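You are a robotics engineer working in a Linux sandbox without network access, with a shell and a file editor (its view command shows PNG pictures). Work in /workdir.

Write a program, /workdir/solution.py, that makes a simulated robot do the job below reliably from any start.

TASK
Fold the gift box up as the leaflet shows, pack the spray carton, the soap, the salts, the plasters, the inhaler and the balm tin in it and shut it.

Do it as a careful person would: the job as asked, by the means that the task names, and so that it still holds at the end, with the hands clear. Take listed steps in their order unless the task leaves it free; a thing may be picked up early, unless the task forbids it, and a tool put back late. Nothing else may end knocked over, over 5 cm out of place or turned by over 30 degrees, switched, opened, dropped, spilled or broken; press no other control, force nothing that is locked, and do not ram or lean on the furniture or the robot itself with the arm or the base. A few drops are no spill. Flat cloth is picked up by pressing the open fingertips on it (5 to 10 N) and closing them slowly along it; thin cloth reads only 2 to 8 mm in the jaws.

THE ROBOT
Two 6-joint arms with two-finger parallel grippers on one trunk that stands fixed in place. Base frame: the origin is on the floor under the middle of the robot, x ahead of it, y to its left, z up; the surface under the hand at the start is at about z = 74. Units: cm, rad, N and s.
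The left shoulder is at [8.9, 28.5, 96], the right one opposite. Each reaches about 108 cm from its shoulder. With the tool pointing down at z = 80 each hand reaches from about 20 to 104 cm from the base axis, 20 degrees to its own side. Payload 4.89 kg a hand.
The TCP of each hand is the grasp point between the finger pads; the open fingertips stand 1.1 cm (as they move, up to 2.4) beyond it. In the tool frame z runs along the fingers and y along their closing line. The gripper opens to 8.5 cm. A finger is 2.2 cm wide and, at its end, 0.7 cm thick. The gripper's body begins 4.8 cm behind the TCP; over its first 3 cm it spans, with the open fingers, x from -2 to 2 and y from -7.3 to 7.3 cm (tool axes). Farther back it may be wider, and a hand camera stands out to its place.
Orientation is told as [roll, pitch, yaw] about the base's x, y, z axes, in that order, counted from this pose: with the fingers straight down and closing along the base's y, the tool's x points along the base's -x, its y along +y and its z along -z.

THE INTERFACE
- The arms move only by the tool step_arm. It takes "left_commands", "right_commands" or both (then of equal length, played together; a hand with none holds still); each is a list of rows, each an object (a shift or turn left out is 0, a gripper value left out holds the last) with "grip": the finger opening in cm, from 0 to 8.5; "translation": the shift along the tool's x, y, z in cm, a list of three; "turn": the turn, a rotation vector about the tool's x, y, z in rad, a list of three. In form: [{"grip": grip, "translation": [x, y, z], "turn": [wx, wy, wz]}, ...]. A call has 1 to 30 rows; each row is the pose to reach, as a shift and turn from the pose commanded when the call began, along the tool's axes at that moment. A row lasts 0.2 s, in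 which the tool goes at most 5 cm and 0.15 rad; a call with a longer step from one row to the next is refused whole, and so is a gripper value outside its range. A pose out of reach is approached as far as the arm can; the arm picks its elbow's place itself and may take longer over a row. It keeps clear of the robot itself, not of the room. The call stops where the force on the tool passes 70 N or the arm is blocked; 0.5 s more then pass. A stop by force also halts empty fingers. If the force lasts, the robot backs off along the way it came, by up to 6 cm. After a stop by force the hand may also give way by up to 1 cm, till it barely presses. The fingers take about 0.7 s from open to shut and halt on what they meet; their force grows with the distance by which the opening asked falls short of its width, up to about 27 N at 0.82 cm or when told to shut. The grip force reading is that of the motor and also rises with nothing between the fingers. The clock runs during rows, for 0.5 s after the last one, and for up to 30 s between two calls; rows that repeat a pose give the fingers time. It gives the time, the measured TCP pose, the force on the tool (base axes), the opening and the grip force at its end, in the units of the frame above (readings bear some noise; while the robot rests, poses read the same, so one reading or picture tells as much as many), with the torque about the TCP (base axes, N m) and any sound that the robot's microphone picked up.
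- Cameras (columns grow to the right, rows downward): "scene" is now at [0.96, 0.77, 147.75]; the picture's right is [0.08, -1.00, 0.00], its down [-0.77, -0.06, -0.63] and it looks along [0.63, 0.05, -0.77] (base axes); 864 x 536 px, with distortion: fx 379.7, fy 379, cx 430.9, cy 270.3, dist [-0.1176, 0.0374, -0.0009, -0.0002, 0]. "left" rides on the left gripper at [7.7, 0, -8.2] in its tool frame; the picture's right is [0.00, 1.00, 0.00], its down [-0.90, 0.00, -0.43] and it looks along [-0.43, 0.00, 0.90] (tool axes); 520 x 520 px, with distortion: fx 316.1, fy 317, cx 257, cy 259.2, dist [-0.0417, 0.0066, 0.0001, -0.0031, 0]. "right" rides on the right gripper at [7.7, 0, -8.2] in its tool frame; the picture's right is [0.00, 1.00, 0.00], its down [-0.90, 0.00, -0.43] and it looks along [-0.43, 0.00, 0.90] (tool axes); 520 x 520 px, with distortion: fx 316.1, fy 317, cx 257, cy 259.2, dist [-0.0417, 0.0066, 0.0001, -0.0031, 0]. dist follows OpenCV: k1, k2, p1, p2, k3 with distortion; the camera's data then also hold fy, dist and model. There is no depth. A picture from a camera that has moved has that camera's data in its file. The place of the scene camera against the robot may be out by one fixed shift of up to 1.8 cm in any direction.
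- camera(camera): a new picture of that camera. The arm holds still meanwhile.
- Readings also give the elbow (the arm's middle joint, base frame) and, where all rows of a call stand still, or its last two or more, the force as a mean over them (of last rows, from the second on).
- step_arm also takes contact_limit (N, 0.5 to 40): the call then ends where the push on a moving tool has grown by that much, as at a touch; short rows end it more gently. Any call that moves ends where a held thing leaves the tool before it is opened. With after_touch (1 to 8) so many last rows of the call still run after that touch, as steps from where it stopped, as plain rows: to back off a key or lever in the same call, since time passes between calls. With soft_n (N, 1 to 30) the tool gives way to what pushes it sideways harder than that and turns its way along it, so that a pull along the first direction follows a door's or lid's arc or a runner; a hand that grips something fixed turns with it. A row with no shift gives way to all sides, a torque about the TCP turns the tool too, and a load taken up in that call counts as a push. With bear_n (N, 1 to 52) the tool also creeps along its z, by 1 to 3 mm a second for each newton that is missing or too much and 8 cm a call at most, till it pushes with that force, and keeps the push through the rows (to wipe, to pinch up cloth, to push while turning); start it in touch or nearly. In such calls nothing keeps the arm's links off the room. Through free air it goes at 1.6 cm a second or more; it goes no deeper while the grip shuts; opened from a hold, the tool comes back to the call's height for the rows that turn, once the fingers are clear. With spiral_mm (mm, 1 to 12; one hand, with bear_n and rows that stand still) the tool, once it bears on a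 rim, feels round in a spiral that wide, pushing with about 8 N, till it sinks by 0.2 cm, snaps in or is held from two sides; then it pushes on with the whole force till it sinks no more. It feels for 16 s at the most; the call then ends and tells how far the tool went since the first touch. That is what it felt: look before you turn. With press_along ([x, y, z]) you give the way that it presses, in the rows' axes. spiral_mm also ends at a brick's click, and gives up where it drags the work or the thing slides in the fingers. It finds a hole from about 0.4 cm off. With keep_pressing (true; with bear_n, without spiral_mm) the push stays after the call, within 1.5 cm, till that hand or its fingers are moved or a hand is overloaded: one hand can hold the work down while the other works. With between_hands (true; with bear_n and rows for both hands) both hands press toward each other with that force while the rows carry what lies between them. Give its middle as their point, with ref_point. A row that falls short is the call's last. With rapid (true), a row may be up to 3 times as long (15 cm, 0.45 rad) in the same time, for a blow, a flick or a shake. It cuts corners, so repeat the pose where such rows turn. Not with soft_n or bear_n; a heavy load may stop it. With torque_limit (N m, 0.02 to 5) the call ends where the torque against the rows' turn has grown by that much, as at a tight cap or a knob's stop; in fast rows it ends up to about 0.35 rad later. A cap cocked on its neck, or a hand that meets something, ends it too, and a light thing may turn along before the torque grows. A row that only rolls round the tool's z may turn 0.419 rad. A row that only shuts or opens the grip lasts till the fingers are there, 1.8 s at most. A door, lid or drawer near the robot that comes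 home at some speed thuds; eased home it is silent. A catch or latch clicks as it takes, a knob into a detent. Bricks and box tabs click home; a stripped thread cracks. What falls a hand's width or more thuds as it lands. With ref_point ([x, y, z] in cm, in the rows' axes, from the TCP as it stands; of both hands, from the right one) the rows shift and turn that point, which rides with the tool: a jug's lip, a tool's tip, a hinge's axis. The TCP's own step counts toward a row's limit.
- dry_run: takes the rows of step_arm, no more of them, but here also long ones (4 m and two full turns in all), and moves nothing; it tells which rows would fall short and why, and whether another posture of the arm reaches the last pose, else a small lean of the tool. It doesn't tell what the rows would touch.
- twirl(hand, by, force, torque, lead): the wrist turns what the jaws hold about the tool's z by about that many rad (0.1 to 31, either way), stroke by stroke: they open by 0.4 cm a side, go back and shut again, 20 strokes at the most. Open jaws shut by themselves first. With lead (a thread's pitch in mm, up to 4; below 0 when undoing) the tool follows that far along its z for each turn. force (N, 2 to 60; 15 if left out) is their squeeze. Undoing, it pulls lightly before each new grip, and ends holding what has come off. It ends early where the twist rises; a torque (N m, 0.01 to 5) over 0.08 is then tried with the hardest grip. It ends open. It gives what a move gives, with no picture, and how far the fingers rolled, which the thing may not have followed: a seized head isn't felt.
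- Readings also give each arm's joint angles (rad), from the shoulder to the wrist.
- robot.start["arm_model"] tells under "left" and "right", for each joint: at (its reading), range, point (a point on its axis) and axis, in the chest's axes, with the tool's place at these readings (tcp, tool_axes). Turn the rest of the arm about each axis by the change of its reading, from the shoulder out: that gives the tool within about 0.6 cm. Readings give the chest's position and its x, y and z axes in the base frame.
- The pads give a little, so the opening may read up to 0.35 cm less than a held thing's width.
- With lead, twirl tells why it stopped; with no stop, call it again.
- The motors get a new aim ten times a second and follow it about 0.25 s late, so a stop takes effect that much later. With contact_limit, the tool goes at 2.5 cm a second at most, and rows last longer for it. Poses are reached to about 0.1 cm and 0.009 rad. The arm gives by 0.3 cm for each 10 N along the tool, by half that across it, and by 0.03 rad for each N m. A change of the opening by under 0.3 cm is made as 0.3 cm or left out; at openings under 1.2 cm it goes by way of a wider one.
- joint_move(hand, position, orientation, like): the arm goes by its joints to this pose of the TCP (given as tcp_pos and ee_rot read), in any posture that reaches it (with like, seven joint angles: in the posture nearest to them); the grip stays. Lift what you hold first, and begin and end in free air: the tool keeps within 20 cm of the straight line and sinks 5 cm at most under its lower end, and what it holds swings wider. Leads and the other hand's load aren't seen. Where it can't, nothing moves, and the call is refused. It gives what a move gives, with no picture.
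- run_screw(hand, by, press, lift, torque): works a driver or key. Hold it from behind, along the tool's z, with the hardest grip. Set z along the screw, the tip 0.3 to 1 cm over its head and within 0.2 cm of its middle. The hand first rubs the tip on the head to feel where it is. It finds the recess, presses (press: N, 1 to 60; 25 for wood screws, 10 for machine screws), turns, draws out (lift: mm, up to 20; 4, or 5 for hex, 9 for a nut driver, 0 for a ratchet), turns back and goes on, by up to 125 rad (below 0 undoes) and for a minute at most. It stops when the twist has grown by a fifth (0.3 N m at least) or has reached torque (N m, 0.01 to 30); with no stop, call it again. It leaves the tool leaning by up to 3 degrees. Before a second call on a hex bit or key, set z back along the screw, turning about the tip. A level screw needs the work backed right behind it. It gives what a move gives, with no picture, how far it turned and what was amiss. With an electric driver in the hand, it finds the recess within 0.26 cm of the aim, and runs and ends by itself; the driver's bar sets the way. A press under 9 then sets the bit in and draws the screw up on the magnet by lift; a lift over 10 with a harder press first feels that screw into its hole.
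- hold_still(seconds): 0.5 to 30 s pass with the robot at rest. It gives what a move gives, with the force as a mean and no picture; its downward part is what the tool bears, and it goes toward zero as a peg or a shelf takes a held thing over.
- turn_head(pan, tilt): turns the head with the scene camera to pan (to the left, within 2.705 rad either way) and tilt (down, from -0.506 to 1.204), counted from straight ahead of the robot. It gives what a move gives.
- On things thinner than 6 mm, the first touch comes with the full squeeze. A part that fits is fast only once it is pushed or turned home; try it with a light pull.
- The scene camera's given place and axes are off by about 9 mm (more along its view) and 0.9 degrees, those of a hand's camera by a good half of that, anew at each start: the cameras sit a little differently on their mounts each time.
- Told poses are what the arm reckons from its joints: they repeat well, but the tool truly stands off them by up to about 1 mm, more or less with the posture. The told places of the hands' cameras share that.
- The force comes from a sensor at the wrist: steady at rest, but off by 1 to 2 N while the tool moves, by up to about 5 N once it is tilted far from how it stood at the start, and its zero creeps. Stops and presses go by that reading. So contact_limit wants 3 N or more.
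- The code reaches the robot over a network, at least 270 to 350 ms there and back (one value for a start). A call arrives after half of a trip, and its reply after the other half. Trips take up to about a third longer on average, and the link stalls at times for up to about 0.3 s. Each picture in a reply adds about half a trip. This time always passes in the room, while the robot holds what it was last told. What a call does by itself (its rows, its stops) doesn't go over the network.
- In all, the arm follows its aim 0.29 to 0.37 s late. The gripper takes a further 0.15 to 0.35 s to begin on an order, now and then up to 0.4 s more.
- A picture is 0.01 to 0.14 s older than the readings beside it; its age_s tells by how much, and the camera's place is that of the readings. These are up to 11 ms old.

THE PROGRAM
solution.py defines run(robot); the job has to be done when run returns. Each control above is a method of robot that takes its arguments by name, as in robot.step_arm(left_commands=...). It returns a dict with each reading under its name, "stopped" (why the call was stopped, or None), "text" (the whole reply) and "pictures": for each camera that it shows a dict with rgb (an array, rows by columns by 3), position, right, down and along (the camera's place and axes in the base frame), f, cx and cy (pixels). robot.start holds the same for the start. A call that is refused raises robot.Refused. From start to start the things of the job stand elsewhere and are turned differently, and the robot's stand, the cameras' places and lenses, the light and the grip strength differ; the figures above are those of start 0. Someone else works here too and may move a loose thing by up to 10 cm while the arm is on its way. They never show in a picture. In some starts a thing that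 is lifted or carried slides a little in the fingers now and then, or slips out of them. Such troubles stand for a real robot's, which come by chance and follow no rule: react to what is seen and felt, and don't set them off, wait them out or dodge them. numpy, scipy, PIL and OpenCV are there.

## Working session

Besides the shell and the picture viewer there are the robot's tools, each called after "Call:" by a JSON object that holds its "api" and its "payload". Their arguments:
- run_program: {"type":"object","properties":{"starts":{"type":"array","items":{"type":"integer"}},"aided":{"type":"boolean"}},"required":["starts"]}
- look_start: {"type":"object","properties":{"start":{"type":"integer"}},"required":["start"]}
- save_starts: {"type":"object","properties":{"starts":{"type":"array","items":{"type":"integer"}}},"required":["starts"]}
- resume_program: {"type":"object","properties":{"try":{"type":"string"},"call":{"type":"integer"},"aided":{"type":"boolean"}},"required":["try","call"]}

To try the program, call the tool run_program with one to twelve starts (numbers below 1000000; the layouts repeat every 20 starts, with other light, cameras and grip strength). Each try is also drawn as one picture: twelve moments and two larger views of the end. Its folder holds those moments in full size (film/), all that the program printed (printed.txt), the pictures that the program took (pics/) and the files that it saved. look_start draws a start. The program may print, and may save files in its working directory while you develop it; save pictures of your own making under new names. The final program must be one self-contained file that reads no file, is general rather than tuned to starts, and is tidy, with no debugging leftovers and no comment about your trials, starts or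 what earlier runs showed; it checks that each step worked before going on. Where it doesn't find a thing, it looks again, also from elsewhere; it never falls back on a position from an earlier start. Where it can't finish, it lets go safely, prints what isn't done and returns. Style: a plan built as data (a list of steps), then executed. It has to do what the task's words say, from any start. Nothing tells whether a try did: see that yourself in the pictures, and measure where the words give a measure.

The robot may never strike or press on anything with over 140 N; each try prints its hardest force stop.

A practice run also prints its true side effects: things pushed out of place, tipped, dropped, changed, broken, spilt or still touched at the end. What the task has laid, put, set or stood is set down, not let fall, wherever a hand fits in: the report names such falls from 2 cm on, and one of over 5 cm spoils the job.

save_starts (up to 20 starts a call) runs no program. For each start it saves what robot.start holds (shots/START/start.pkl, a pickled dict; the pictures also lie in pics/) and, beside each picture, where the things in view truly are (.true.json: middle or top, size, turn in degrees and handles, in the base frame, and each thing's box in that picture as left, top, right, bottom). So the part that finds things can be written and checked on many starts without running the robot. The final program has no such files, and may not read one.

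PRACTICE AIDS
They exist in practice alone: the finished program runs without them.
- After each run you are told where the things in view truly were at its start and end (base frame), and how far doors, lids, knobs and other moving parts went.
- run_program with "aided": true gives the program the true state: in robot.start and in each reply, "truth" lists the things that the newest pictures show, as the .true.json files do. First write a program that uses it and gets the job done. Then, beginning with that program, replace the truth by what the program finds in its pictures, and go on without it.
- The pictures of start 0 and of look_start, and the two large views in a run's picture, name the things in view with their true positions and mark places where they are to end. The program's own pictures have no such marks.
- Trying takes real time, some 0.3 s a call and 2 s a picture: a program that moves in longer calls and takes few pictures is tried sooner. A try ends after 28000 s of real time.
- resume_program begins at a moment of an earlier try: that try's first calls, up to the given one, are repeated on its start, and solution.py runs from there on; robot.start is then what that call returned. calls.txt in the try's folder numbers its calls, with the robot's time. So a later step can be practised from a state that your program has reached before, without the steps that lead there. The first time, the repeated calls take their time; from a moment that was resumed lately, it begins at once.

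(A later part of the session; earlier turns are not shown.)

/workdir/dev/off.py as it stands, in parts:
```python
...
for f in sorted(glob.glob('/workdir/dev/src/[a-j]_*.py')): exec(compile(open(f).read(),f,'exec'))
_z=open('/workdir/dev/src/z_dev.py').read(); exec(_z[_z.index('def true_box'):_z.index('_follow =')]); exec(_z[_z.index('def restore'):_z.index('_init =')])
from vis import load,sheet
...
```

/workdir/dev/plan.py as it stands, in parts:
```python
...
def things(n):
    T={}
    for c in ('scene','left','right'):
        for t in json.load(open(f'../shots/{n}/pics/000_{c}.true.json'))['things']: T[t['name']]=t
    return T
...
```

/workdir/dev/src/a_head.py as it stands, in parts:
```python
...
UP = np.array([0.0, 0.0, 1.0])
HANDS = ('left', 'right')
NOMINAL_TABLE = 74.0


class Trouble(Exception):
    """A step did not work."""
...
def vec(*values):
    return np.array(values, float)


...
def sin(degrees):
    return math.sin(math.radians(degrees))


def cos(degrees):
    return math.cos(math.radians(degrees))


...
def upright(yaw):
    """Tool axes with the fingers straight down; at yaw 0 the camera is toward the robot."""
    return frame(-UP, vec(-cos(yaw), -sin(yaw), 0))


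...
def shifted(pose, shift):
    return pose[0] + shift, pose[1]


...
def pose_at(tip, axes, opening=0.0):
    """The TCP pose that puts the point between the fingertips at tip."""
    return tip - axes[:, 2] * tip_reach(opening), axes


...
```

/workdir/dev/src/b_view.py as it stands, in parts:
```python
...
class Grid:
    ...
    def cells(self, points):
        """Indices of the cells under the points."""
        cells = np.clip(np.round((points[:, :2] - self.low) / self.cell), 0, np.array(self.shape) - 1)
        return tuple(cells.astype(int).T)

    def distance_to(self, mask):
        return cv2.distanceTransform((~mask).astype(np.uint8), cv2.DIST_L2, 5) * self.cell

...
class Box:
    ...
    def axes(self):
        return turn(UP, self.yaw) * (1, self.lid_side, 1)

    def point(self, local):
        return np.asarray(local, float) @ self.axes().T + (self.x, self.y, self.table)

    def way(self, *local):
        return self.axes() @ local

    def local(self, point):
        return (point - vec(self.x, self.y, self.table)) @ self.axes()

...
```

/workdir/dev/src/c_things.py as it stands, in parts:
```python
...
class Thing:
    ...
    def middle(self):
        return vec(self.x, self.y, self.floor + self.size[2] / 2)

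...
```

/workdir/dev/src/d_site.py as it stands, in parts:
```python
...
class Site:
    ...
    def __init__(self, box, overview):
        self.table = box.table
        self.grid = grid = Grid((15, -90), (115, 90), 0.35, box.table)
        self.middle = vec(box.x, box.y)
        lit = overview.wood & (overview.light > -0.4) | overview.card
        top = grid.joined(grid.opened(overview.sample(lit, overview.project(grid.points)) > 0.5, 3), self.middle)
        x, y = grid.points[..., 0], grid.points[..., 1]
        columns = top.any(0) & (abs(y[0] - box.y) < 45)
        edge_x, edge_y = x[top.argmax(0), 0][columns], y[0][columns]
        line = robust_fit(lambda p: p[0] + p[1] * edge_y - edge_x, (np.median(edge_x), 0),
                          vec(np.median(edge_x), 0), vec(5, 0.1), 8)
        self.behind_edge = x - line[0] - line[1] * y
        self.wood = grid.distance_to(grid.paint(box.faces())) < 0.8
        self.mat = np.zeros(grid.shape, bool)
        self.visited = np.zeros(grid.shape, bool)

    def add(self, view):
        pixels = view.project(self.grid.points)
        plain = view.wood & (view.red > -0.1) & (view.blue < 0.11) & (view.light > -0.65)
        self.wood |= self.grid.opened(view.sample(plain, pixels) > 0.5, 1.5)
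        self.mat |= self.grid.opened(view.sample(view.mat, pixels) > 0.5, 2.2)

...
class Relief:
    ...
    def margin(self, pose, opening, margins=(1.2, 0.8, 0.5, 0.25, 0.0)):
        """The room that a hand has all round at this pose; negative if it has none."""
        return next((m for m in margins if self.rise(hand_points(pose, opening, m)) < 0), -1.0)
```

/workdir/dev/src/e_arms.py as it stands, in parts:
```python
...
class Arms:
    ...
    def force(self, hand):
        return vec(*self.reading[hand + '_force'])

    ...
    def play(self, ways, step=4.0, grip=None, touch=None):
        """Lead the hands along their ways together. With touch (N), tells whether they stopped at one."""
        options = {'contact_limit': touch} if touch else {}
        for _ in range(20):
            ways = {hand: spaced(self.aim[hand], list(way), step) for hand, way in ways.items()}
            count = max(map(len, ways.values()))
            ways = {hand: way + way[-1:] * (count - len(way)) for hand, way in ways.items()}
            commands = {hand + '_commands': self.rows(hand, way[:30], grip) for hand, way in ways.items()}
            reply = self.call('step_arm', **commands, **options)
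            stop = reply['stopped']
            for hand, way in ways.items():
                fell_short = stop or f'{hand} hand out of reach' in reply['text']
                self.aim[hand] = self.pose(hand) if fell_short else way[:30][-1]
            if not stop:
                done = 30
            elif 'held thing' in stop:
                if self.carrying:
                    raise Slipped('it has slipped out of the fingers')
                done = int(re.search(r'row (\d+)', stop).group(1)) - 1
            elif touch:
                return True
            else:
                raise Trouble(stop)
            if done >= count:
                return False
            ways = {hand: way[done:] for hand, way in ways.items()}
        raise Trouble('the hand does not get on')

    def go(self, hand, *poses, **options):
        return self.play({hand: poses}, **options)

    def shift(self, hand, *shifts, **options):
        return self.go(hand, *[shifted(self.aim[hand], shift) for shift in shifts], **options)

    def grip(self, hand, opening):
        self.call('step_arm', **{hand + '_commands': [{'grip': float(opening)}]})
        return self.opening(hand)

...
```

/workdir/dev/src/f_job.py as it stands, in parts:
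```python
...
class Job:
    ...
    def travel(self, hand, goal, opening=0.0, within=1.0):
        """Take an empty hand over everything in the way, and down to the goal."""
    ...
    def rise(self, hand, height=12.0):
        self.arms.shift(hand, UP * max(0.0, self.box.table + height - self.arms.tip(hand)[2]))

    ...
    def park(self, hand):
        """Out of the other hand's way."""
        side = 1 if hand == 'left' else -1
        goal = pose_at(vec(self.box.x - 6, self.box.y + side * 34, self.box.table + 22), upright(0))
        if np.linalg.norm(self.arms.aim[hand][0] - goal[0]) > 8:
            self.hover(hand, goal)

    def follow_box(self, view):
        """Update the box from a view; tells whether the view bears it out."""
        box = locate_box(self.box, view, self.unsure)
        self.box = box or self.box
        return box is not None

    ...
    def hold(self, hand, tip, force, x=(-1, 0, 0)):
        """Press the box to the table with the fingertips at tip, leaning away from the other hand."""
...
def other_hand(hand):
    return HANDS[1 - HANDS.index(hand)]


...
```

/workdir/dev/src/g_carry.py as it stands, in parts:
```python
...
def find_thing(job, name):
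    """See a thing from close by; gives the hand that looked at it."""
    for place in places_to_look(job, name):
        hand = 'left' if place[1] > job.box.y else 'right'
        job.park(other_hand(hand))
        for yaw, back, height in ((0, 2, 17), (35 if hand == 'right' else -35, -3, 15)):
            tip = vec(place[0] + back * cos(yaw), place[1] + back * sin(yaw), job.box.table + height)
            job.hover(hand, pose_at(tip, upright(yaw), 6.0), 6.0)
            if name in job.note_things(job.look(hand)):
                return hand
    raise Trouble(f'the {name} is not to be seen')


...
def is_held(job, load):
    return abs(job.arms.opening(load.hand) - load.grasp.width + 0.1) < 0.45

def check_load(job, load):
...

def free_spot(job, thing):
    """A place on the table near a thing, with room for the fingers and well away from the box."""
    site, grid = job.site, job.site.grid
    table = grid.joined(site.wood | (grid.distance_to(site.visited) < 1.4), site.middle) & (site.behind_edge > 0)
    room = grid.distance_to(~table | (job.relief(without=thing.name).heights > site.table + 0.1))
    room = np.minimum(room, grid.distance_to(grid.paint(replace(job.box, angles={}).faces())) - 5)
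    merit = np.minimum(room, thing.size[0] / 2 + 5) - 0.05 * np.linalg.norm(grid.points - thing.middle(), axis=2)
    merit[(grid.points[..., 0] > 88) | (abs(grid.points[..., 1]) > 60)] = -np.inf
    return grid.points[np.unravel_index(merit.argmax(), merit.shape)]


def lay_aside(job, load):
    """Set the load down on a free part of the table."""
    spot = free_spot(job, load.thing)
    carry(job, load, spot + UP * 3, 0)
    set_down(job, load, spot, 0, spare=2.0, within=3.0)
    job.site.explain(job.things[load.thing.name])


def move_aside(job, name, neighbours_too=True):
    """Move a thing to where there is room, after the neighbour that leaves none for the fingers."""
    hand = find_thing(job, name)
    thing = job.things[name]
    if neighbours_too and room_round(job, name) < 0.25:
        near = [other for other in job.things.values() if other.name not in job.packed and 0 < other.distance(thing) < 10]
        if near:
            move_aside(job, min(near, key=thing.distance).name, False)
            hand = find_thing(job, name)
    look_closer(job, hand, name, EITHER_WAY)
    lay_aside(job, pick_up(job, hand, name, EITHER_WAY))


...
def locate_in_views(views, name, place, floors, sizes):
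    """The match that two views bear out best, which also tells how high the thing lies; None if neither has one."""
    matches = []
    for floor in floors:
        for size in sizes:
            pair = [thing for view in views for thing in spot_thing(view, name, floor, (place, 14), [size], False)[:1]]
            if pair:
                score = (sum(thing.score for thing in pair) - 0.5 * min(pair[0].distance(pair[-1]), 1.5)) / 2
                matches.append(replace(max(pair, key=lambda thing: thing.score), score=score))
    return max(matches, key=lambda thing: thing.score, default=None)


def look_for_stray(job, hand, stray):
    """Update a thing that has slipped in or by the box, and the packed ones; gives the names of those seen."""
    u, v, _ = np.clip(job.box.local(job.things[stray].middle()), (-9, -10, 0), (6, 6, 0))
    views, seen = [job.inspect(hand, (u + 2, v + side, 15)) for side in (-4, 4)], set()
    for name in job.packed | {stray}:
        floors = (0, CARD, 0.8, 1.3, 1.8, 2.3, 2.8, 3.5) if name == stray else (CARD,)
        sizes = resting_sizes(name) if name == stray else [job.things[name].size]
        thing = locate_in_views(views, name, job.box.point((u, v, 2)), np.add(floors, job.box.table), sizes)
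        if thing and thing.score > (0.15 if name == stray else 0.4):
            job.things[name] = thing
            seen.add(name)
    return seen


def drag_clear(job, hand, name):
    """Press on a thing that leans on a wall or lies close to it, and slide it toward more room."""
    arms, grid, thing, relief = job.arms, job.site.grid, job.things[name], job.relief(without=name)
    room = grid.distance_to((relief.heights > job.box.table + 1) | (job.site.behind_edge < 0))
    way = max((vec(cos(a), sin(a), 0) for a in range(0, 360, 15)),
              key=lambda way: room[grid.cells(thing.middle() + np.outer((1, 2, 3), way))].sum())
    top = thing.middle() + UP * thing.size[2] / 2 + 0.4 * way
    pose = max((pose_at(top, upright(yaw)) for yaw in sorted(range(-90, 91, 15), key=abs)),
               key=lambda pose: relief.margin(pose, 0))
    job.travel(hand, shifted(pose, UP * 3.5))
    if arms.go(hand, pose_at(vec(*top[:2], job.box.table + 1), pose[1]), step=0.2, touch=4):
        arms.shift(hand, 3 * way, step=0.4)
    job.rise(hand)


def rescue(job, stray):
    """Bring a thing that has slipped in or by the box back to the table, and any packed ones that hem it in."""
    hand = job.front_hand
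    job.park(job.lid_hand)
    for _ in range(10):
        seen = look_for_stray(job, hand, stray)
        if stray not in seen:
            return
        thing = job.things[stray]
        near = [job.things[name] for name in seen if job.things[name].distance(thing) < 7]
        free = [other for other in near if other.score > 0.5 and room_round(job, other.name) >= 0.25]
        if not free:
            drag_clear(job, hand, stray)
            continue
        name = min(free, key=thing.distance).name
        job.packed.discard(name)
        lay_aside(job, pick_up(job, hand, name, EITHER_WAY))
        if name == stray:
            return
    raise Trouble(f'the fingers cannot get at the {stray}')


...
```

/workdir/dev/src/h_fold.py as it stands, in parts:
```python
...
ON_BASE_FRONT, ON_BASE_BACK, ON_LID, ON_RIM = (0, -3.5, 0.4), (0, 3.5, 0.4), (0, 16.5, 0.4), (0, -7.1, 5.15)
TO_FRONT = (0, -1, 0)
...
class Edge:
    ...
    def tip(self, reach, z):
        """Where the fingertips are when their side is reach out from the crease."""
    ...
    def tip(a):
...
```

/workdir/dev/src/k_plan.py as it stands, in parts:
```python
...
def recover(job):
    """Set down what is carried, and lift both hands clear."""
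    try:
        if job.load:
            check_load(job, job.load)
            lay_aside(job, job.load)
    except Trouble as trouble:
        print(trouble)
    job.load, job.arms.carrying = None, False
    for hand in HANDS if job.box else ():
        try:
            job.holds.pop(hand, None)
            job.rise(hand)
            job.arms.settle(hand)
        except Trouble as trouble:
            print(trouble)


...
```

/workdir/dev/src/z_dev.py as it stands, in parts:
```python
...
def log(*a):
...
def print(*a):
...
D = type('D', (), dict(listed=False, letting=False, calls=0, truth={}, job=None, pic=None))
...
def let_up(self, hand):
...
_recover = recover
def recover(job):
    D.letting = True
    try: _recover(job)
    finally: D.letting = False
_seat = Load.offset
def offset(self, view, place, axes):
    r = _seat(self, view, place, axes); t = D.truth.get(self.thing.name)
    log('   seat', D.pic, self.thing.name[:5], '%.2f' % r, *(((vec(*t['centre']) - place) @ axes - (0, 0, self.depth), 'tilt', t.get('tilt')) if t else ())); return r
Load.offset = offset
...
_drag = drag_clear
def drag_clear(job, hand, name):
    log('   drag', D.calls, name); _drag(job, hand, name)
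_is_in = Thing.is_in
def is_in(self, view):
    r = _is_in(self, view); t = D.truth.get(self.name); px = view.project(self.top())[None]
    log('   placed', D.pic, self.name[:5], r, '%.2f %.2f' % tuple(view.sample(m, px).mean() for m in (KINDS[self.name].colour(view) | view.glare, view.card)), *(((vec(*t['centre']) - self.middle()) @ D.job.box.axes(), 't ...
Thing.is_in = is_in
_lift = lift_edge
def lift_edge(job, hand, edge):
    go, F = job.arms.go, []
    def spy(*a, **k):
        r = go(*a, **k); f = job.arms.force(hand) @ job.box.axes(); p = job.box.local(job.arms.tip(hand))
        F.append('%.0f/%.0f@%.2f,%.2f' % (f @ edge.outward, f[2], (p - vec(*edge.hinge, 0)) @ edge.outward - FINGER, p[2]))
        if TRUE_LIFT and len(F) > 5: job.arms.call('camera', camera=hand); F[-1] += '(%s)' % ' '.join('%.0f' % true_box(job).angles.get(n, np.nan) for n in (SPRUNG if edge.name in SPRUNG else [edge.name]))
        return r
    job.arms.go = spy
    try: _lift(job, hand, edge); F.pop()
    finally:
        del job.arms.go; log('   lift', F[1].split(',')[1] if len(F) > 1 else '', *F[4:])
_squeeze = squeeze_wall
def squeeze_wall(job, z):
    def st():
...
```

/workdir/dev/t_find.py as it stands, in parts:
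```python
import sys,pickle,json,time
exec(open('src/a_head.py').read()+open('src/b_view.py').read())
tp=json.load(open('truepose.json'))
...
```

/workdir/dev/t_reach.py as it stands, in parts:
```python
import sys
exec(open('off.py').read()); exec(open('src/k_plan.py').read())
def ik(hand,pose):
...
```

```bash
cd /workdir/dev; grep -v "pic \|seat\|not in the fingers" ../runs/067_start13/log.txt | cut -c1-140 | head -70
```

```text
19 pack the balm tin: call 293 t 720
   DROP 305 [-3.12 -7.54  9.08]
!! pack the balm tin: dropped for a test
   into 314 3.8s 
      balm  [ -3.51 -12.48   0.9 ] y0 h1.8 s0.96 room 1.20 true [ -3.5  -12.39   0.92] y-47 t180 unseen set()
   placed 340 balm  True 0.77 0.06 [ 0.1  -0.04  0.02] tilt 180
20 pack the inhaler: call 340 t 823
   DROP 353 [-0.1   0.03  8.28]
!! pack the inhaler: dropped for a test
   into 361 1.7s 
      inhal [0.29 0.16 3.4 ] y22 h2.2 s0.79 room 1.20 true [0.08 0.11 3.42] y22 t0 unseen {'balm tin', 'soap'}
   placed 389 inhal True 0.89 0.00 [-0.01 -0.06  0.02] tilt 0
21 pack the plasters: call 389 t 938
   DROP 401 [ 5.86 -4.19  8.77]
!! pack the plasters: dropped for a test
   into 409 2.1s 
      plast [ 5.74 -4.14  1.65] y0 h1.7 s0.97 room -1.00 true [ 5.87 -4.06  1.12] y-0 t0 unseen {'balm tin', 'soap', 'inhaler'}
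   drag 409 plasters
   into 417 2.1s 
      plast [ 5.86 -4.02  1.15] y1 h1.7 s0.94 room -1.00 true [ 5.89 -3.96  1.12] y-0 t0 unseen {'balm tin', 'soap', 'inhaler'}
   drag 417 plasters
   into 425 2.0s 
      plast [ 5.8  -4.14  1.65] y0 h1.7 s0.97 room -1.00 true [ 5.9  -3.97  1.12] y-0 t0 unseen {'balm tin', 'soap', 'inhaler'}
   drag 425 plasters
   into 433 2.1s 
      plast [ 5.88 -4.02  1.15] y0 h1.7 s0.96 room -1.00 true [ 5.89 -3.95  1.12] y-0 t0 unseen {'balm tin', 'soap', 'inhaler'}
   drag 433 plasters
   into 441 2.1s 
      plast [ 5.92 -4.    1.15] y1 h1.7 s0.96 room -1.00 true [ 5.89 -3.96  1.12] y-0 t0 unseen {'balm tin', 'soap', 'inhaler'}
   drag 441 plasters
   into 449 2.0s 
      plast [ 5.93 -3.99  1.15] y1 h1.7 s0.97 room -1.00 true [ 5.9  -3.98  1.12] y-0 t0 unseen {'balm tin', 'soap', 'inhaler'}
   drag 449 plasters
   into 457 2.2s 
      plast [ 5.77 -4.08  1.65] y1 h1.7 s0.95 room -1.00 true [ 5.9  -3.96  1.12] y-0 t0 unseen {'balm tin', 'soap', 'inhaler'}
   drag 457 plasters
   into 465 2.4s 
      plast [ 5.8  -4.    1.65] y0 h1.7 s0.96 room -1.00 true [ 5.9  -3.87  1.12] y-0 t0 unseen {'balm tin', 'soap', 'inhaler'}
   drag 465 plasters
   into 473 2.1s 
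      plast [ 5.95 -3.88  1.15] y1 h1.7 s0.95 room -1.00 true [ 5.95 -3.86  1.12] y-0 t0 unseen {'balm tin', 'soap', 'inhaler'}
   drag 473 plasters
   into 481 2.2s 
      plast [ 5.95 -3.91  1.15] y1 h1.7 s0.97 room -1.00 true [ 5.85 -3.85  1.12] y-0 t0 unseen {'balm tin', 'soap', 'inhaler'}
   drag 481 plasters
!! pack the plasters: the fingers cannot get at the plasters
   into 493 2.7s 
      plast [ 5.86 -3.83  1.65] y1 h1.7 s0.95 room -1.00 true [ 5.93 -3.64  1.12] y-0 t0 unseen {'balm tin', 'soap', 'inhaler'}
   drag 493 plasters
   into 501 2.5s 
      plast [ 5.87 -3.66  1.65] y0 h1.7 s0.95 room -1.00 true [ 5.94 -3.53  1.12] y-0 t0 unseen {'balm tin', 'soap', 'inhaler'}
   drag 501 plasters
   into 509 2.5s 
      plast [ 5.93 -3.61  1.65] y0 h1.7 s0.98 room -1.00 true [ 5.94 -3.47  1.12] y-0 t0 unseen {'balm tin', 'soap', 'inhaler'}
   drag 509 plasters
   into 517 2.5s 
      plast [ 5.87 -3.55  1.65] y1 h1.7 s0.94 room -1.00 true [ 5.94 -3.45  1.12] y-0 t0 unseen {'balm tin', 'soap', 'inhaler'}
   drag 517 plasters
   into 525 2.6s 
      plast [ 5.88 -3.5   1.65] y0 h1.7 s0.97 room -1.00 true [ 5.96 -3.44  1.12] y-0 t0 unseen {'balm tin', 'soap', 'inhaler'}
   drag 525 plasters
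   into 533 2.6s 
      plast [ 5.89 -3.38  1.65] y1 h1.7 s0.98 room -1.00 true [ 5.96 -3.35  1.12] y-0 t0 unseen {'balm tin', 'soap', 'inhaler'}
   drag 533 plasters
   into 541 2.5s 
      plast [ 5.86 -3.37  1.65] y0 h1.7 s0.98 room -1.00 true [ 5.93 -3.32  1.12] y-0 t0 unseen {'balm tin', 'soap', 'inhaler'}
   drag 541 plasters
   into 549 2.6s 
      plast [ 5.87 -3.37  1.65] y0 h1.7 s0.98 room -1.00 true [ 5.92 -3.33  1.12] y-1 t0 unseen {'balm tin', 'soap'}
   drag 549 plasters
```

```bash
cd /workdir/dev; sed -n '/^22 pack/,$p' ../runs/067_start13/log.txt | grep -v "seat\|not in the fingers" | cut -c1-150 | uniq -f2 | head -40; grep -n "drag" ../runs/067_start13/log.txt | tail -2
```

```text
22 pack the salts: call 743 t 1775
   DROP 755 [ 2.98 11.94 10.86]
!! pack the salts: dropped for a test
   pic 761 ok 123 9 err -0.17 -0.20 0.3 wt 154/81 iw 40/98
   pic 763 ok 99 11 err -0.22 -0.02 -0.1 
   into 763 2.7s 
      salts [3.05 9.47 2.9 ] y84 h2.2 s0.82 room 0.50 true [3.09 9.61 3.02] y88 t31 unseen {'balm tin', 'soap'}
   off 769 right 0.0 cm 0.0 deg [  3.3 -21.6   1.4] [0. 0. 0.] ['right hand out of reach, approached as far as the arm can: row 14 (row 14: the arm wo
   off 770 right 0.0 cm 0.0 deg [  2.9 -21.5   1.3] [0. 0. 0.] ['right hand out of reach, approached as far as the arm can: row 1 (row 1: the arm woul
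!! pack the salts: the hand does not get on
   off 791 right 0.0 cm 0.0 deg [  3.4 -21.   -1.6] [0. 0. 0.] ['right hand out of reach, approached as far as the arm can: row 1 (row 1: the arm woul
   off 792 right 0.0 cm 0.0 deg [  3.3 -21.   -2.3] [0. 0. 0.] ['right hand out of reach, approached as far as the arm can: row 1 (row 1: the arm woul
!! the hand does not get on
   off 817 right 3.7 cm 3.6 deg [-0.7 -0.6 -0.4] [-0.32  0.83  3.55] ["right joints allow a turn about the tool's z of: [3.142, -2.793]"] [-0.12 -0.01
   824 heard: thud
   off 824 right 4.5 cm 3.5 deg [-1.  -0.4  0.1] [-0.24  0.48  4.49] ["right joints allow a turn about the tool's z of: [3.316, -2.618]", 'heard: thud
!! pack the salts: the salts is not to be seen
!! Not done: pack the salts; pack the spray carton; shut the lid
216:   drag 701 plasters
221:   drag 709 plasters
```

```bash
cd /workdir/dev; sed -n '/^22 pack/,$p' ../runs/067_start13/log.txt | grep "off 7[67]\|seat\|stop" | cut -c1-520 | head -5; ./lk 067 755:830 4 0.5
```

```text
   seat 751 salts 0.05 [0.07 0.03 0.08] tilt 0
   seat 767 salts 0.00 [ 0.02 -0.   -0.14] tilt 30
   off 769 right 0.0 cm 0.0 deg [  3.3 -21.6   1.4] [0. 0. 0.] ['right hand out of reach, approached as far as the arm can: row 14 (row 14: the arm would meet the other arm; short by 2.3 cm and 0.105 rad)', "right joints allow a turn about the tool's z of: [1.571, -4.363]"] [0.73 0.85 0.   0.89 1.77 1.52 1.4 ]
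   off 770 right 0.0 cm 0.0 deg [  2.9 -21.5   1.3] [0. 0. 0.] ['right hand out of reach, approached as far as the arm can: row 1 (row 1: the arm would meet the other arm; short by 1.0 cm and 0.035 rad)', "right joints allow a turn about the tool's z of: [1.571, -4.363]"] [0.73 0.85 0.   0.89 1.77 1.52 1.4 ]
[761, 763, 767, 819, 821, 823, 825, 827, 830]
```

View /tmp/a.png

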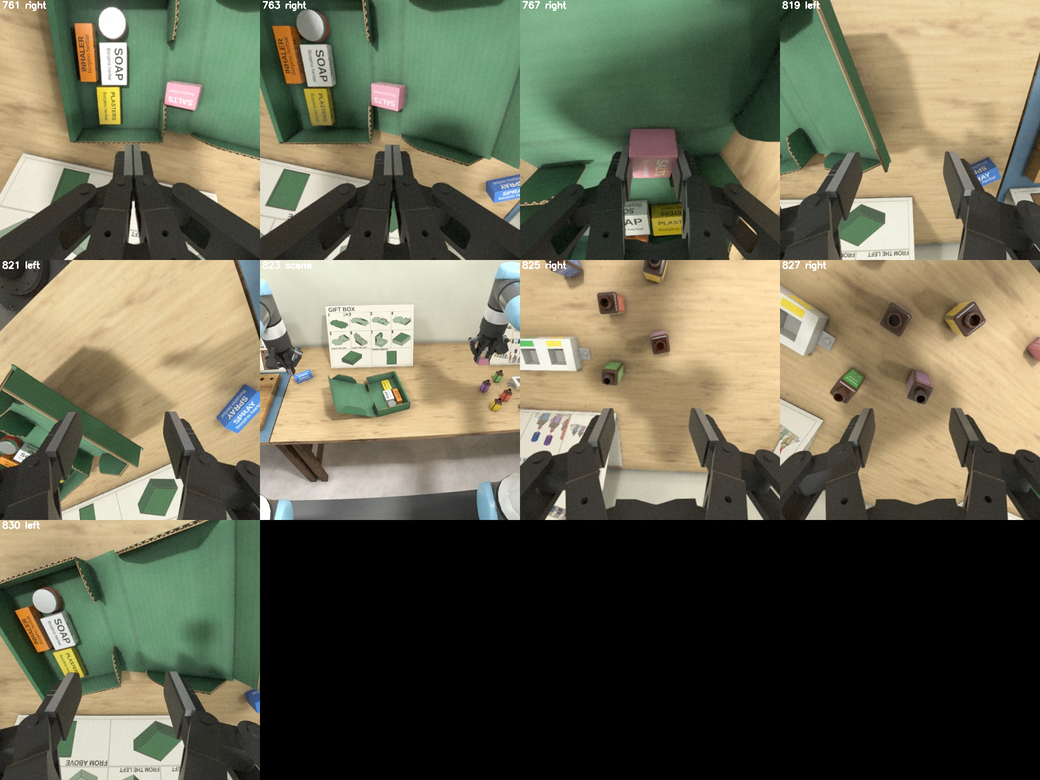

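```bash
cd /workdir/dev; grep -l "would meet" ../runs/*/log.txt | cut -d/ -f3 | tr '\n' ' '; grep -h "would meet" ../runs/0[56]*/log.txt | grep -o "would meet [a-z' ]*" | sort | uniq -c; python3 - <<'E'
p='src/g_carry.py'; s=open(p).read()
s=s.replace('''def free_spot(job, thing):
    """A place on the table near a thing, with room for the fingers and well away from the box."""
''','''def free_spot(job, hand, thing):
    """A place on a hand's side of the table near a thing, with room for the fingers and well away from the box."""
''')
s=s.replace('''    merit[(grid.points[..., 0] > 88) | (abs(grid.points[..., 1]) > 60)] = -np.inf
''','''    x, y = grid.points[..., 0], grid.points[..., 1]
    merit[(x > 88) | (abs(y) > 60) | ((y - job.box.y) * SIDES[hand] < -5)] = -np.inf
''')
s=s.replace("spot = free_spot(job, load.thing)","spot = free_spot(job, load.hand, load.thing)")
s=s.replace("""        arms.shift(hand, 3 * way, step=0.4)
""","""        arms.shift(hand, -0.25 * UP, 3 * way - 0.25 * UP, step=0.4)
""")
s=s.replace("""    u, v, _ = np.clip(job.box.local(job.things[stray].middle()), (-9, -10, 0), (6, 6, 0))
""","""    u, v, _ = job.box.local(job.things[stray].middle())
    u, v = (0, max(0, v - 7)) if abs(u) < 8 and v > -5 else (u, v)
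""")
s=s.replace('''def move_aside(''','''def let_go(job):
    """Get rid of the load: on a free part of the table if that can be done, else on whatever is below it."""
    arms, load = job.arms, job.load
    try:
        check_load(job, load)
        lay_aside(job, load)
    except Trouble as trouble:
        job.load, arms.carrying = None, False
        if is_held(job, load):
            print(trouble)
            arms.go(load.hand, pose_at(vec(*arms.tip(load.hand)[:2], job.box.table), arms.aim[load.hand][1]),
                    step=0.4, touch=4)
            arms.grip(load.hand, load.grasp.opening)


def move_aside(''')
open(p,'w').write(s)
p='src/k_plan.py'; s=open(p).read()
old=s[s.index('def recover'):s.index('    for hand in HANDS if job.box')]
new='''def recover(job):
    """Set down what is carried, and lift both hands clear."""
    try:
        if job.load:
            let_go(job)
    except Trouble as trouble:
        print(trouble)
'''
s=s.replace(old,new); open(p,'w').write(s)
p='src/a_head.py'; s=open(p).read(); s=s.replace("HANDS = ('left', 'right')\n","HANDS = ('left', 'right')\nSIDES = {'left': 1, 'right': -1}\n"); open(p,'w').write(s)
p='src/f_job.py'; s=open(p).read()
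s=s.replace("""        side = 1 if hand == 'left' else -1
        goal = pose_at(vec(self.box.x - 6, self.box.y + side * 34,""","""        goal = pose_at(vec(self.box.x - 6, self.box.y + SIDES[hand] * 34,"""); open(p,'w').write(s)
p='src/z_dev.py'; s=open(p).read()
s=s.replace("    log('   drag', D.calls, name); _drag(job, hand, name)","""    rise = job.rise
    def spy(*a): log('   drag', D.calls, name, job.box.local(job.arms.tip(hand)), job.arms.force(hand) @ job.box.axes()); rise(*a)
    job.rise = spy
    try: _drag(job, hand, name)
    finally: del job.rise""")
open(p,'w').write(s)
E
```

```text
053_start11 054_start11 055_start11 056_start11 067_start13       4 would meet the other arm
     49 would meet the robot's body
```

```bash
cd /workdir/dev; python3 - <<'E'
p='src/g_carry.py'; s=open(p).read()
s=s.replace("""        hand = 'left' if place[1] > job.box.y else 'right'
        job.park(other_hand(hand))
""","""        hand = job.give_way_at(place)
""")
s=s.replace("""    hand = job.front_hand
    job.park(job.lid_hand)
    for _ in range(10):
""","""    for _ in range(10):
        hand = job.give_way_at(job.things[stray].middle())
""")
s=s.replace("""    return max(matches, key=lambda thing: thing.score, default=None)""","""    return max(matches, key=lambda thing: thing.score - 0.06 * thing.floor, default=None)""")
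s=s.replace("give_way_at","hand_for")
open(p,'w').write(s)
p='src/f_job.py'; s=open(p).read()
s=s.replace('''    def follow_box(''','''    def hand_for(self, point):
        """The hand on a point's side of the box; the other one gets out of its way."""
        hand = 'left' if point[1] > self.box.y else 'right'
        self.park(other_hand(hand))
        return hand

    def follow_box(''')
open(p,'w').write(s)
p='src/e_arms.py'; s=open(p).read()
s=s.replace('''            if not stop:
                done = 30
''','''            if 'would meet the other arm' in reply['text']:
                raise Trouble("the arms are in each other's way")
            if not stop:
                done = 30
''')
open(p,'w').write(s)
E
./mk dev from=063_start13:21 "drop={'plasters':(5.8,-4.2,0),'salts':(9,2,0),'spray carton':(0,-9,0)}"
```

```text
063_start13 call 326
```

Call:
{"api": "resume_program", "payload": {"try": "063_start13", "call": 326, "aided": true}}

```text
start 13: the program ran to its end; ended at 1513 s after 311 calls; force stops 0; side effects: gift plasters was dropped, not set down; plasters was let fall 8 cm into its place; picture: runs/068_start13/film.png
truly, at the start (base frame, cm): gift box middle [59.9, -2.7, 74.1], turned 15.0 degrees; spray carton middle [73.8, 37.6, 75.6], turned 119.0 degrees; gift box inside top [59.9, -2.6, 74.3], turned 15.0 degrees; soap middle [85.3, 33.6, 75.0], turned 48.0 degrees; salts middle [61.2, -31.4, 75.1], turned -95.0 degrees; plasters middle [81.9, -28.3, 74.8], turned 45.0 degrees; inhaler middle [49.6, -31.0, 75.1], turned -116.0 degrees; balm tin middle [61.2, 32.1, 74.9], turned -145.0 degrees; gift box inner wall middle [63.9, -17.2, 74.1], turned to 0.0 degrees (shut 90.0, open 0.0); gift box wall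 top middle [63.2, -14.6, 74.1], turned to -0.0 degrees (shut 90.0, open 0.0); gift box left front ear middle [50.9, -15.3, 74.1], turned to -0.0 degrees (shut 90.0, open 0.0); gift box front wall middle [62.5, -12.0, 74.1], turned to -0.0 degrees (shut 90.0, open 0.0); gift box right lid wing middle [65.5, 18.4, 74.1], turned to 0.0 degrees (shut 90.0, open 0.0); gift box lid flap middle [52.7, 23.5, 74.1], turned to 0.0 degrees (shut 90.0, open 0.0); gift box lid middle [55.0, 15.2, 74.1], turned to 0.0 degrees (shut 90.0, open 0.0); gift box right back ear middle [69.0, 9.6, 74.1], turned to 0.0 degrees (shut 90.0, open 0.0)
truly, at the end (base frame, cm): spray carton middle [53.5, 6.8, 75.9], turned -155.0 degrees; yellow sample bottle middle [50.6, -50.0, 77.5], turned -105.0 degrees; purple sample bottle middle [61.6, -49.0, 77.5], turned -78.0 degrees; gift box wall top middle [59.6, -2.1, 79.0], turned to 80.8 degrees (shut 90.0, open 0.0); gift box back wall middle [53.8, 10.7, 76.6], turned to 87.6 degrees (shut 90.0, open 0.0); red sample bottle middle [55.6, -57.0, 77.5], turned -87.0 degrees; wooden tray middle [60.0, 61.8, 75.5], turned -90.0 degrees; gift box front wall middle [59.7, -2.4, 76.6], turned to 89.5 degrees (shut 90.0, open 0.0); gift box inner wall middle [59.4, -1.8, 76.7], turned to 98.4 degrees (shut 90.0, open 0.0); gift box left side middle [48.0, 0.1, 76.6], turned to 89.7 degrees (shut 90.0, open 0.0); gift box left lid wing middle [48.4, 0.9, 76.8], turned to 99.1 degrees (shut 90.0, open 0.0); gift box lid middle [56.5, 4.7, 78.6], turned to 95.2 degrees (shut 90.0, open 0.0); green sample bottle middle [67.6, -58.0, 77.5], turned -96.0 degrees; gift box right side middle [65.6, 8.1, 76.6], turned to 89.7 degrees (shut 90.0, open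 0.0); blue sample bottle middle [49.6, -64.0, 77.5], turned -69.0 degrees
truly, parts that move: gift box inner wall turns from 90 (shut) to 0 (open) degrees: 0 at the start, 0 to 98.5 on the way, 98.4 at the end; gift box wall top turns from 90 (shut) to 0 (open) degrees: -0 at the start, -0 to 80.8 on the way, 80.8 at the end; gift box left front ear turns from 90 (shut) to 0 (open) degrees: -0 at the start, -0 to 90.7 on the way, 89.6 at the end; gift box front wall turns from 90 (shut) to 0 (open) degrees: -0 at the start, -0 to 90.4 on the way, 89.5 at the end; gift box right lid wing turns from 90 (shut) to 0 (open) degrees: 0 at the start, 0 to 100.4 on the way, 99.9 at the end; gift box lid flap turns from 90 (shut) to 0 (open) degrees: 0 at the start, 0 to 100.9 on the way, 84.3 at the end; gift box lid turns from 90 (shut) to 0 (open) degrees: 0 at the start, 0 to 95.2 on the way, 95.2 at the end; gift box right back ear turns from 90 (shut) to 0 (open) degrees: 0 at the start, 0 to 89.7 on the way, 89.7 at the end
pack the plasters: dropped for a test
pack the plasters: the fingers cannot get at the plasters
pack the salts: dropped for a test
pack the spray carton: dropped for a test
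```

```bash
cd /workdir/dev; grep -v "pic \|seat\|not in the fingers" ../runs/068_start13/log.txt | cut -c1-140 | head -60
```

```text
21 pack the plasters: call 326 t 794
   DROP 338 [ 5.83 -4.28  8.79]
!! pack the plasters: dropped for a test
   into 346 1.9s 
      plast [ 5.71 -4.21  1.15] y-1 h1.7 s0.94 room -1.00 true [ 5.57 -4.04  1.12] y-1 t0 unseen set()
   drag 349 plasters [ 5.68 -0.8   1.71] [-0.22 -0.46  0.4 ]
   into 354 1.7s 
      plast [ 5.75 -4.13  1.15] y-1 h1.7 s0.93 room -1.00 true [ 5.6  -3.94  1.12] y-2 t0 unseen set()
   drag 357 plasters [ 5.82 -0.64  2.11] [0.06 0.61 9.9 ]
   into 362 1.5s 
      plast [ 5.84 -4.02  1.15] y-2 h1.7 s0.89 room -1.00 true [ 5.73 -3.83  1.12] y-2 t0 unseen set()
   drag 365 plasters [ 5.92 -0.51  2.14] [0.06 0.61 9.8 ]
   into 370 2.1s 
      plast [ 5.8  -3.86  1.15] y-2 h1.7 s0.92 room -1.00 true [ 5.74 -3.72  1.12] y-2 t0 unseen set()
   drag 373 plasters [ 5.97 -0.38  2.06] [0.62 1.07 7.7 ]
   into 378 1.7s 
      plast [ 5.82 -3.76  1.15] y-3 h1.7 s0.93 room -1.00 true [ 5.76 -3.6   1.12] y-3 t0 unseen set()
   drag 381 plasters [ 5.88 -0.25  1.72] [-0.83 -0.69  0.2 ]
   into 386 1.7s 
      plast [ 5.75 -3.67  1.15] y-3 h1.7 s0.92 room -1.00 true [ 5.71 -3.42  1.12] y-3 t0 unseen set()
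   drag 389 plasters [ 5.92 -0.22  2.07] [-1.09  0.54  9.2 ]
   into 394 1.8s 
      plast [ 5.82 -3.56  1.15] y-3 h1.7 s0.95 room -1.00 true [ 5.77 -3.37  1.12] y-3 t0 unseen set()
   drag 397 plasters [6.08 0.03 2.08] [-0.23  1.23  7.6 ]
   into 402 1.5s 
      plast [ 5.82 -3.4   1.15] y-3 h1.7 s0.95 room -1.00 true [ 5.77 -3.25  1.12] y-4 t0 unseen set()
   drag 405 plasters [ 5.27 -0.1   2.  ] [ 1.61 -1.81  5.6 ]
   into 410 1.9s 
      plast [ 5.58 -2.92  1.65] y-4 h1.7 s0.98 room -1.00 true [ 5.75 -2.83  1.12] y-4 t0 unseen set()
   drag 413 plasters [5.92 0.54 2.1 ] [-1.67  0.37  8.3 ]
   into 418 1.6s 
      plast [ 5.77 -2.85  1.15] y-4 h1.7 s0.94 room -1.00 true [ 5.78 -2.69  1.12] y-4 t0 unseen set()
   drag 421 plasters [5.23 0.35 2.05] [-1.25 -3.8   8.  ]
!! pack the plasters: the fingers cannot get at the plasters
   into 430 1.9s 
      plast [ 5.53 -2.36  1.65] y-4 h1.7 s0.96 room -1.00 true [ 5.78 -2.32  1.12] y-4 t0 unseen set()
   drag 433 plasters [5.79 1.11 2.1 ] [-2.93 -0.73  9.5 ]
   into 438 1.8s 
      plast [ 5.57 -2.    1.65] y-5 h1.7 s0.96 room 0.00 true [ 5.76 -1.92  1.12] y-5 t0 unseen set()
   drag 441 plasters [6.01 1.44 2.08] [-1.88 -2.05  8.6 ]
   into 447 1.6s 
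      plast [ 5.82 -1.7   1.15] y-5 h1.7 s0.96 room 0.00 true [ 5.81 -1.53  1.12] y-6 t0 unseen set()
   drag 450 plasters [5.56 1.6  2.17] [ 1.21 -1.26  9.2 ]
   into 455 1.3s 
      plast [ 5.81 -1.48  1.15] y-6 h1.7 s0.96 room 0.25 true [ 5.82 -1.29  1.12] y-5 t0 unseen set()
   placed 481 plast True 0.92 0.07 [ 0.01 -0.01 -0.03] tilt 0
22 pack the salts: call 481 t 1150
   DROP 494 [9.15 1.9  9.18]
!! pack the salts: dropped for a test
   into 503 1.5s 
      salts [6.15 2.95 2.4 ] y52 h3.2 s0.49 room 0.25 true [6.26 2.84 2.72] y50 t109 unseen {'soap', 'balm tin', 'inhaler'}
   drag 506 salts [3.1  4.32 4.41] [ 0.62 -0.59 -0.5 ]
   into 511 2.5s 
      salts [4.79 3.67 1.1 ] y52 h2.2 s0.96 room 0.00 true [4.66 3.66 1.42] y52 t180 unseen set()
   drag 514 salts [1.83 4.95 2.5 ] [ 2.93 -1.8   6.1 ]
   into 519 3.1s 
      salts [4.6 3.6 1.4] y52 h2.2 s0.97 room 0.00 true [4.6  3.69 1.42] y52 t180 unseen set()
   drag 522 salts [1.62 4.99 2.51] [ 2.82 -0.06  4.  ]
   into 527 3.1s 
      salts [3.26 4.24 1.4 ] y51 h2.2 s0.96 room 0.50 true [3.24 4.34 1.42] y52 t180 unseen set()
```

```bash
cd /workdir/dev; grep -v "pic \|seat\|not in the fingers" ../runs/068_start13/log.txt | cut -c1-140 | tail -n +61; python3 - <<'E'
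p='src/g_carry.py'; s=open(p).read()
old=s[s.index('def drag_clear'):s.index('def rescue')]
new='''def drag_clear(job, hand, name):
    """Press on a thing that leans on a wall or lies close to it, and slide it toward more room."""
    arms, grid, thing, relief = job.arms, job.site.grid, job.things[name], job.relief(without=name)
    u, v, _ = job.box.local(thing.middle())
    if abs(u) < 9.7 and v > -7:
        hand = job.lid_hand
        job.hold(job.front_hand, np.add(ON_RIM, (8 if u < 2 else -8, 0, 0)), 15, TO_FRONT)
    room = grid.distance_to((relief.heights > job.box.table + 1) | (job.site.behind_edge < 0))
    way = max((vec(cos(a), sin(a), 0) for a in range(0, 360, 15)),
              key=lambda way: room[grid.cells(thing.middle() + np.outer((1, 2, 3), way))].sum())
    top = thing.middle() + UP * thing.size[2] / 2 + 0.4 * way
    pose = max((pose_at(top, upright(job.box.yaw + yaw)) for yaw in (0, -30 * job.box.lid_side, -75 * job.box.lid_side)),
               key=lambda pose: relief.margin(pose, 0))
    job.travel(hand, shifted(pose, UP * 3.5))
    if arms.go(hand, pose_at(vec(*top[:2], job.box.table + 1), pose[1]), step=0.2, touch=4):
        arms.shift(hand, -0.25 * UP, 3 * way - 0.25 * UP, step=0.4)
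    job.rise(hand)
    job.let_up(other_hand(hand))


'''
s=s.replace(old,new); open(p,'w').write(s)
p='src/z_dev.py'; s=open(p).read()
s=s.replace("def spy(*a): log('   drag', D.calls, name, job.box.local(job.arms.tip(hand)), job.arms.force(hand) @ job.box.axes()); rise(*a)","def spy(h, *a): log('   drag', D.calls, h, job.box.local(job.arms.tip(h)), job.arms.force(h) @ job.box.axes()); rise(h, *a)")
open(p,'w').write(s)
E
./mk dev from=063_start13:20 "drop={'inhaler':(0,-6.3,0),'plasters':(5.8,-4.2,0),'salts':(10.5,0,0),'spray carton':(3,3,60)}" stop=23
```

```text
   placed 553 salts True 0.97 0.01 [ 0.11 -0.01  0.02] tilt 180
23 pack the spray carton: call 553 t 1318
   DROP 565 [ 0.09 -9.02 10.41]
!! pack the spray carton: dropped for a test
   into 577 2.9s 
      spray [-0.11 -9.05  1.65] y-1 h3.3 s0.87 room -1.00 true [-0.04 -9.1   1.62] y-1 t0 unseen set()
   drag 580 spray carton [  0.23 -12.34   3.29] [-0.96  1.75  4.4 ]
   into 585 1.8s 
      spray [  0.23 -11.89   1.65] y-1 h3.3 s0.84 room 0.25 true [  0.24 -11.86   1.62] y-1 t0 unseen {'inhaler'}
   placed 611 spray True 0.96 0.00 [-0.07  0.07 -0.03] tilt 0
24 shut the lid: call 611 t 1446
   in box spra [-1.9   3.82  1.9 ] 1 t0 soap [-1.1  -0.49  1.3 ] 1 t0 salt [4.67 3.05 1.4 ] 1 t180 plas [ 5.08 -1.63  1.1 ] 1 t0 inha [-2.44
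063_start13 call 309
```

```bash
cd /workdir/dev; ls; wc -l src/*; cat mk; cat sm
```

```text
base.py
col.py
crops.py
exp.py
fold.py
layout.py
layout2.py
lg
lk
ls_
mk
mkat
off.py
outl.py
plan.py
sm
src
src_bak6
src_bak7
src_bak8
t1.py
t_a.py
t_b.py
t_case.py
t_col.py
t_find.py
t_fp.py
t_in.py
t_inbox.py
t_items.py
t_mask.py
t_pos.py
t_reach.py
t_rel.py
t_roll.py
t_room.py
t_seat.py
t_slip.py
t_spr.py
t_sv.py
t_tin.py
t_track.py
t_way.py
truepose.json
vis.py
   93 src/a_head.py
  371 src/b_view.py
  163 src/c_things.py
   74 src/d_site.py
  111 src/e_arms.py
  218 src/f_job.py
  375 src/g_carry.py
  418 src/h_fold.py
   72 src/k_plan.py
  159 src/z_dev.py
 2054 total
#!/usr/bin/env python3
# mk real | mk dev [stop=N] [from=RUN:STEP]
import sys,glob,base64,zlib,pickle,py_compile
src=''.join(open(f).read() for f in sorted(glob.glob('/workdir/dev/src/[a-y]_*.py')))
if sys.argv[1]=='dev':
    o=dict(a.split('=') for a in sys.argv[2:]); c=''
    if 'stop' in o: c+='STOP_AFTER = %s\n'%o['stop']
    if 'drop' in o: c+='DROPS = %s\n'%o['drop']
    if 'lift' in o: c+='TRUE_LIFT = True\n'
    if 'from' in o:
        r,k=o['from'].split(':'); d=glob.glob('/workdir/runs/%s*'%r)[0]; z=open(d+'/state%02d.z'%(99 if 'at' in o else int(k)),'rb').read()
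        c+='RESUME = (%d, %r)\n'%(int(k),base64.b64encode(z).decode()); print(d.split('/')[-1],'call',pickle.loads(zlib.decompress(z))['calls'])
    src+=open('/workdir/dev/src/z_dev.py').read().replace('#@CONFIG\n',c)
open('/workdir/solution.py','w').write(src); py_compile.compile('/workdir/solution.py',doraise=True)
#!/usr/bin/env python3
# sm n : short summary of the last n runs (problems only)
import sys,glob,re
for d in sorted(glob.glob('/workdir/runs/*'),key=lambda d:(d.split('/')[-1].split('_')[0],int(d.split('start')[-1])))[-int(sys.argv[1]):]:
    print('==',d.split('/')[-1]); step=''; ang=[]; 
    try: L=open(d+'/log.txt').read().replace('np.float64','').splitlines()
    except Exception: continue
    prev=''
    for l in L:
        m=re.match(r'(\d+) .*call (\d+)',l)
        if m: step='%s@%s'%m.groups(); continue
        m=re.match(r'\s+pic \d+ (\w+) (\d+) (\d+) err (\S+) (\S+) (\S+)(.*)',l)
        if m:
            if '|' in l: ang+=[x.strip().split('=')[1] for x in l.split('|')[1:]]
            big=[x for x in re.findall(r'(\w+) (-?\d+)/(-?\d+)',m[7]) if abs(int(x[1])-int(x[2]))>(13 if x[0] in('flap','wt','iw') else 7)]
            if m[1]!='ok' or max(abs(float(m[4])),abs(float(m[5])))>0.38 or abs(float(m[6]))>1.2 or big: print(' ',step,l.strip()[:150])
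        elif 'lift' in l and '!!' not in l: prev=l
        elif l.startswith('   squeeze'): ang.append('sq%d'%(len(l.split())-2))
        elif l.startswith(('   seat','   placed')):
            x=[float(v) for v in re.findall(r'-?\d+\.\d*',l)]
            if l.startswith('   placed'): bad='False' in l or x[0]<0.3 or x[1]>0.15 or max(map(abs,x[2:]),default=0)>0.42
            else: bad=max(map(abs,x))>0.38
            if bad or len(sys.argv)>2: print(' ',step,l.strip())
        elif 'held thing' in l and step.startswith('12') or 'click, click' in l and step.startswith(('12','13')): pass
        elif 'table ' in l and '!!' not in l: print(' ',l.strip()[:33])
        elif 'in box' in l:
            if len(sys.argv)>2: print(' ',l.strip())
        else:
            print(' ',step,l.strip()[:170], prev.strip() if 'sprung' in l or 'slipped off' in l or 'find the edge' in l else '')
    print('  angles',*ang,'| last',step)
    p=open(d+'/printed.txt').read()
    if 'Traceback' in p: print(p[-700:])
```

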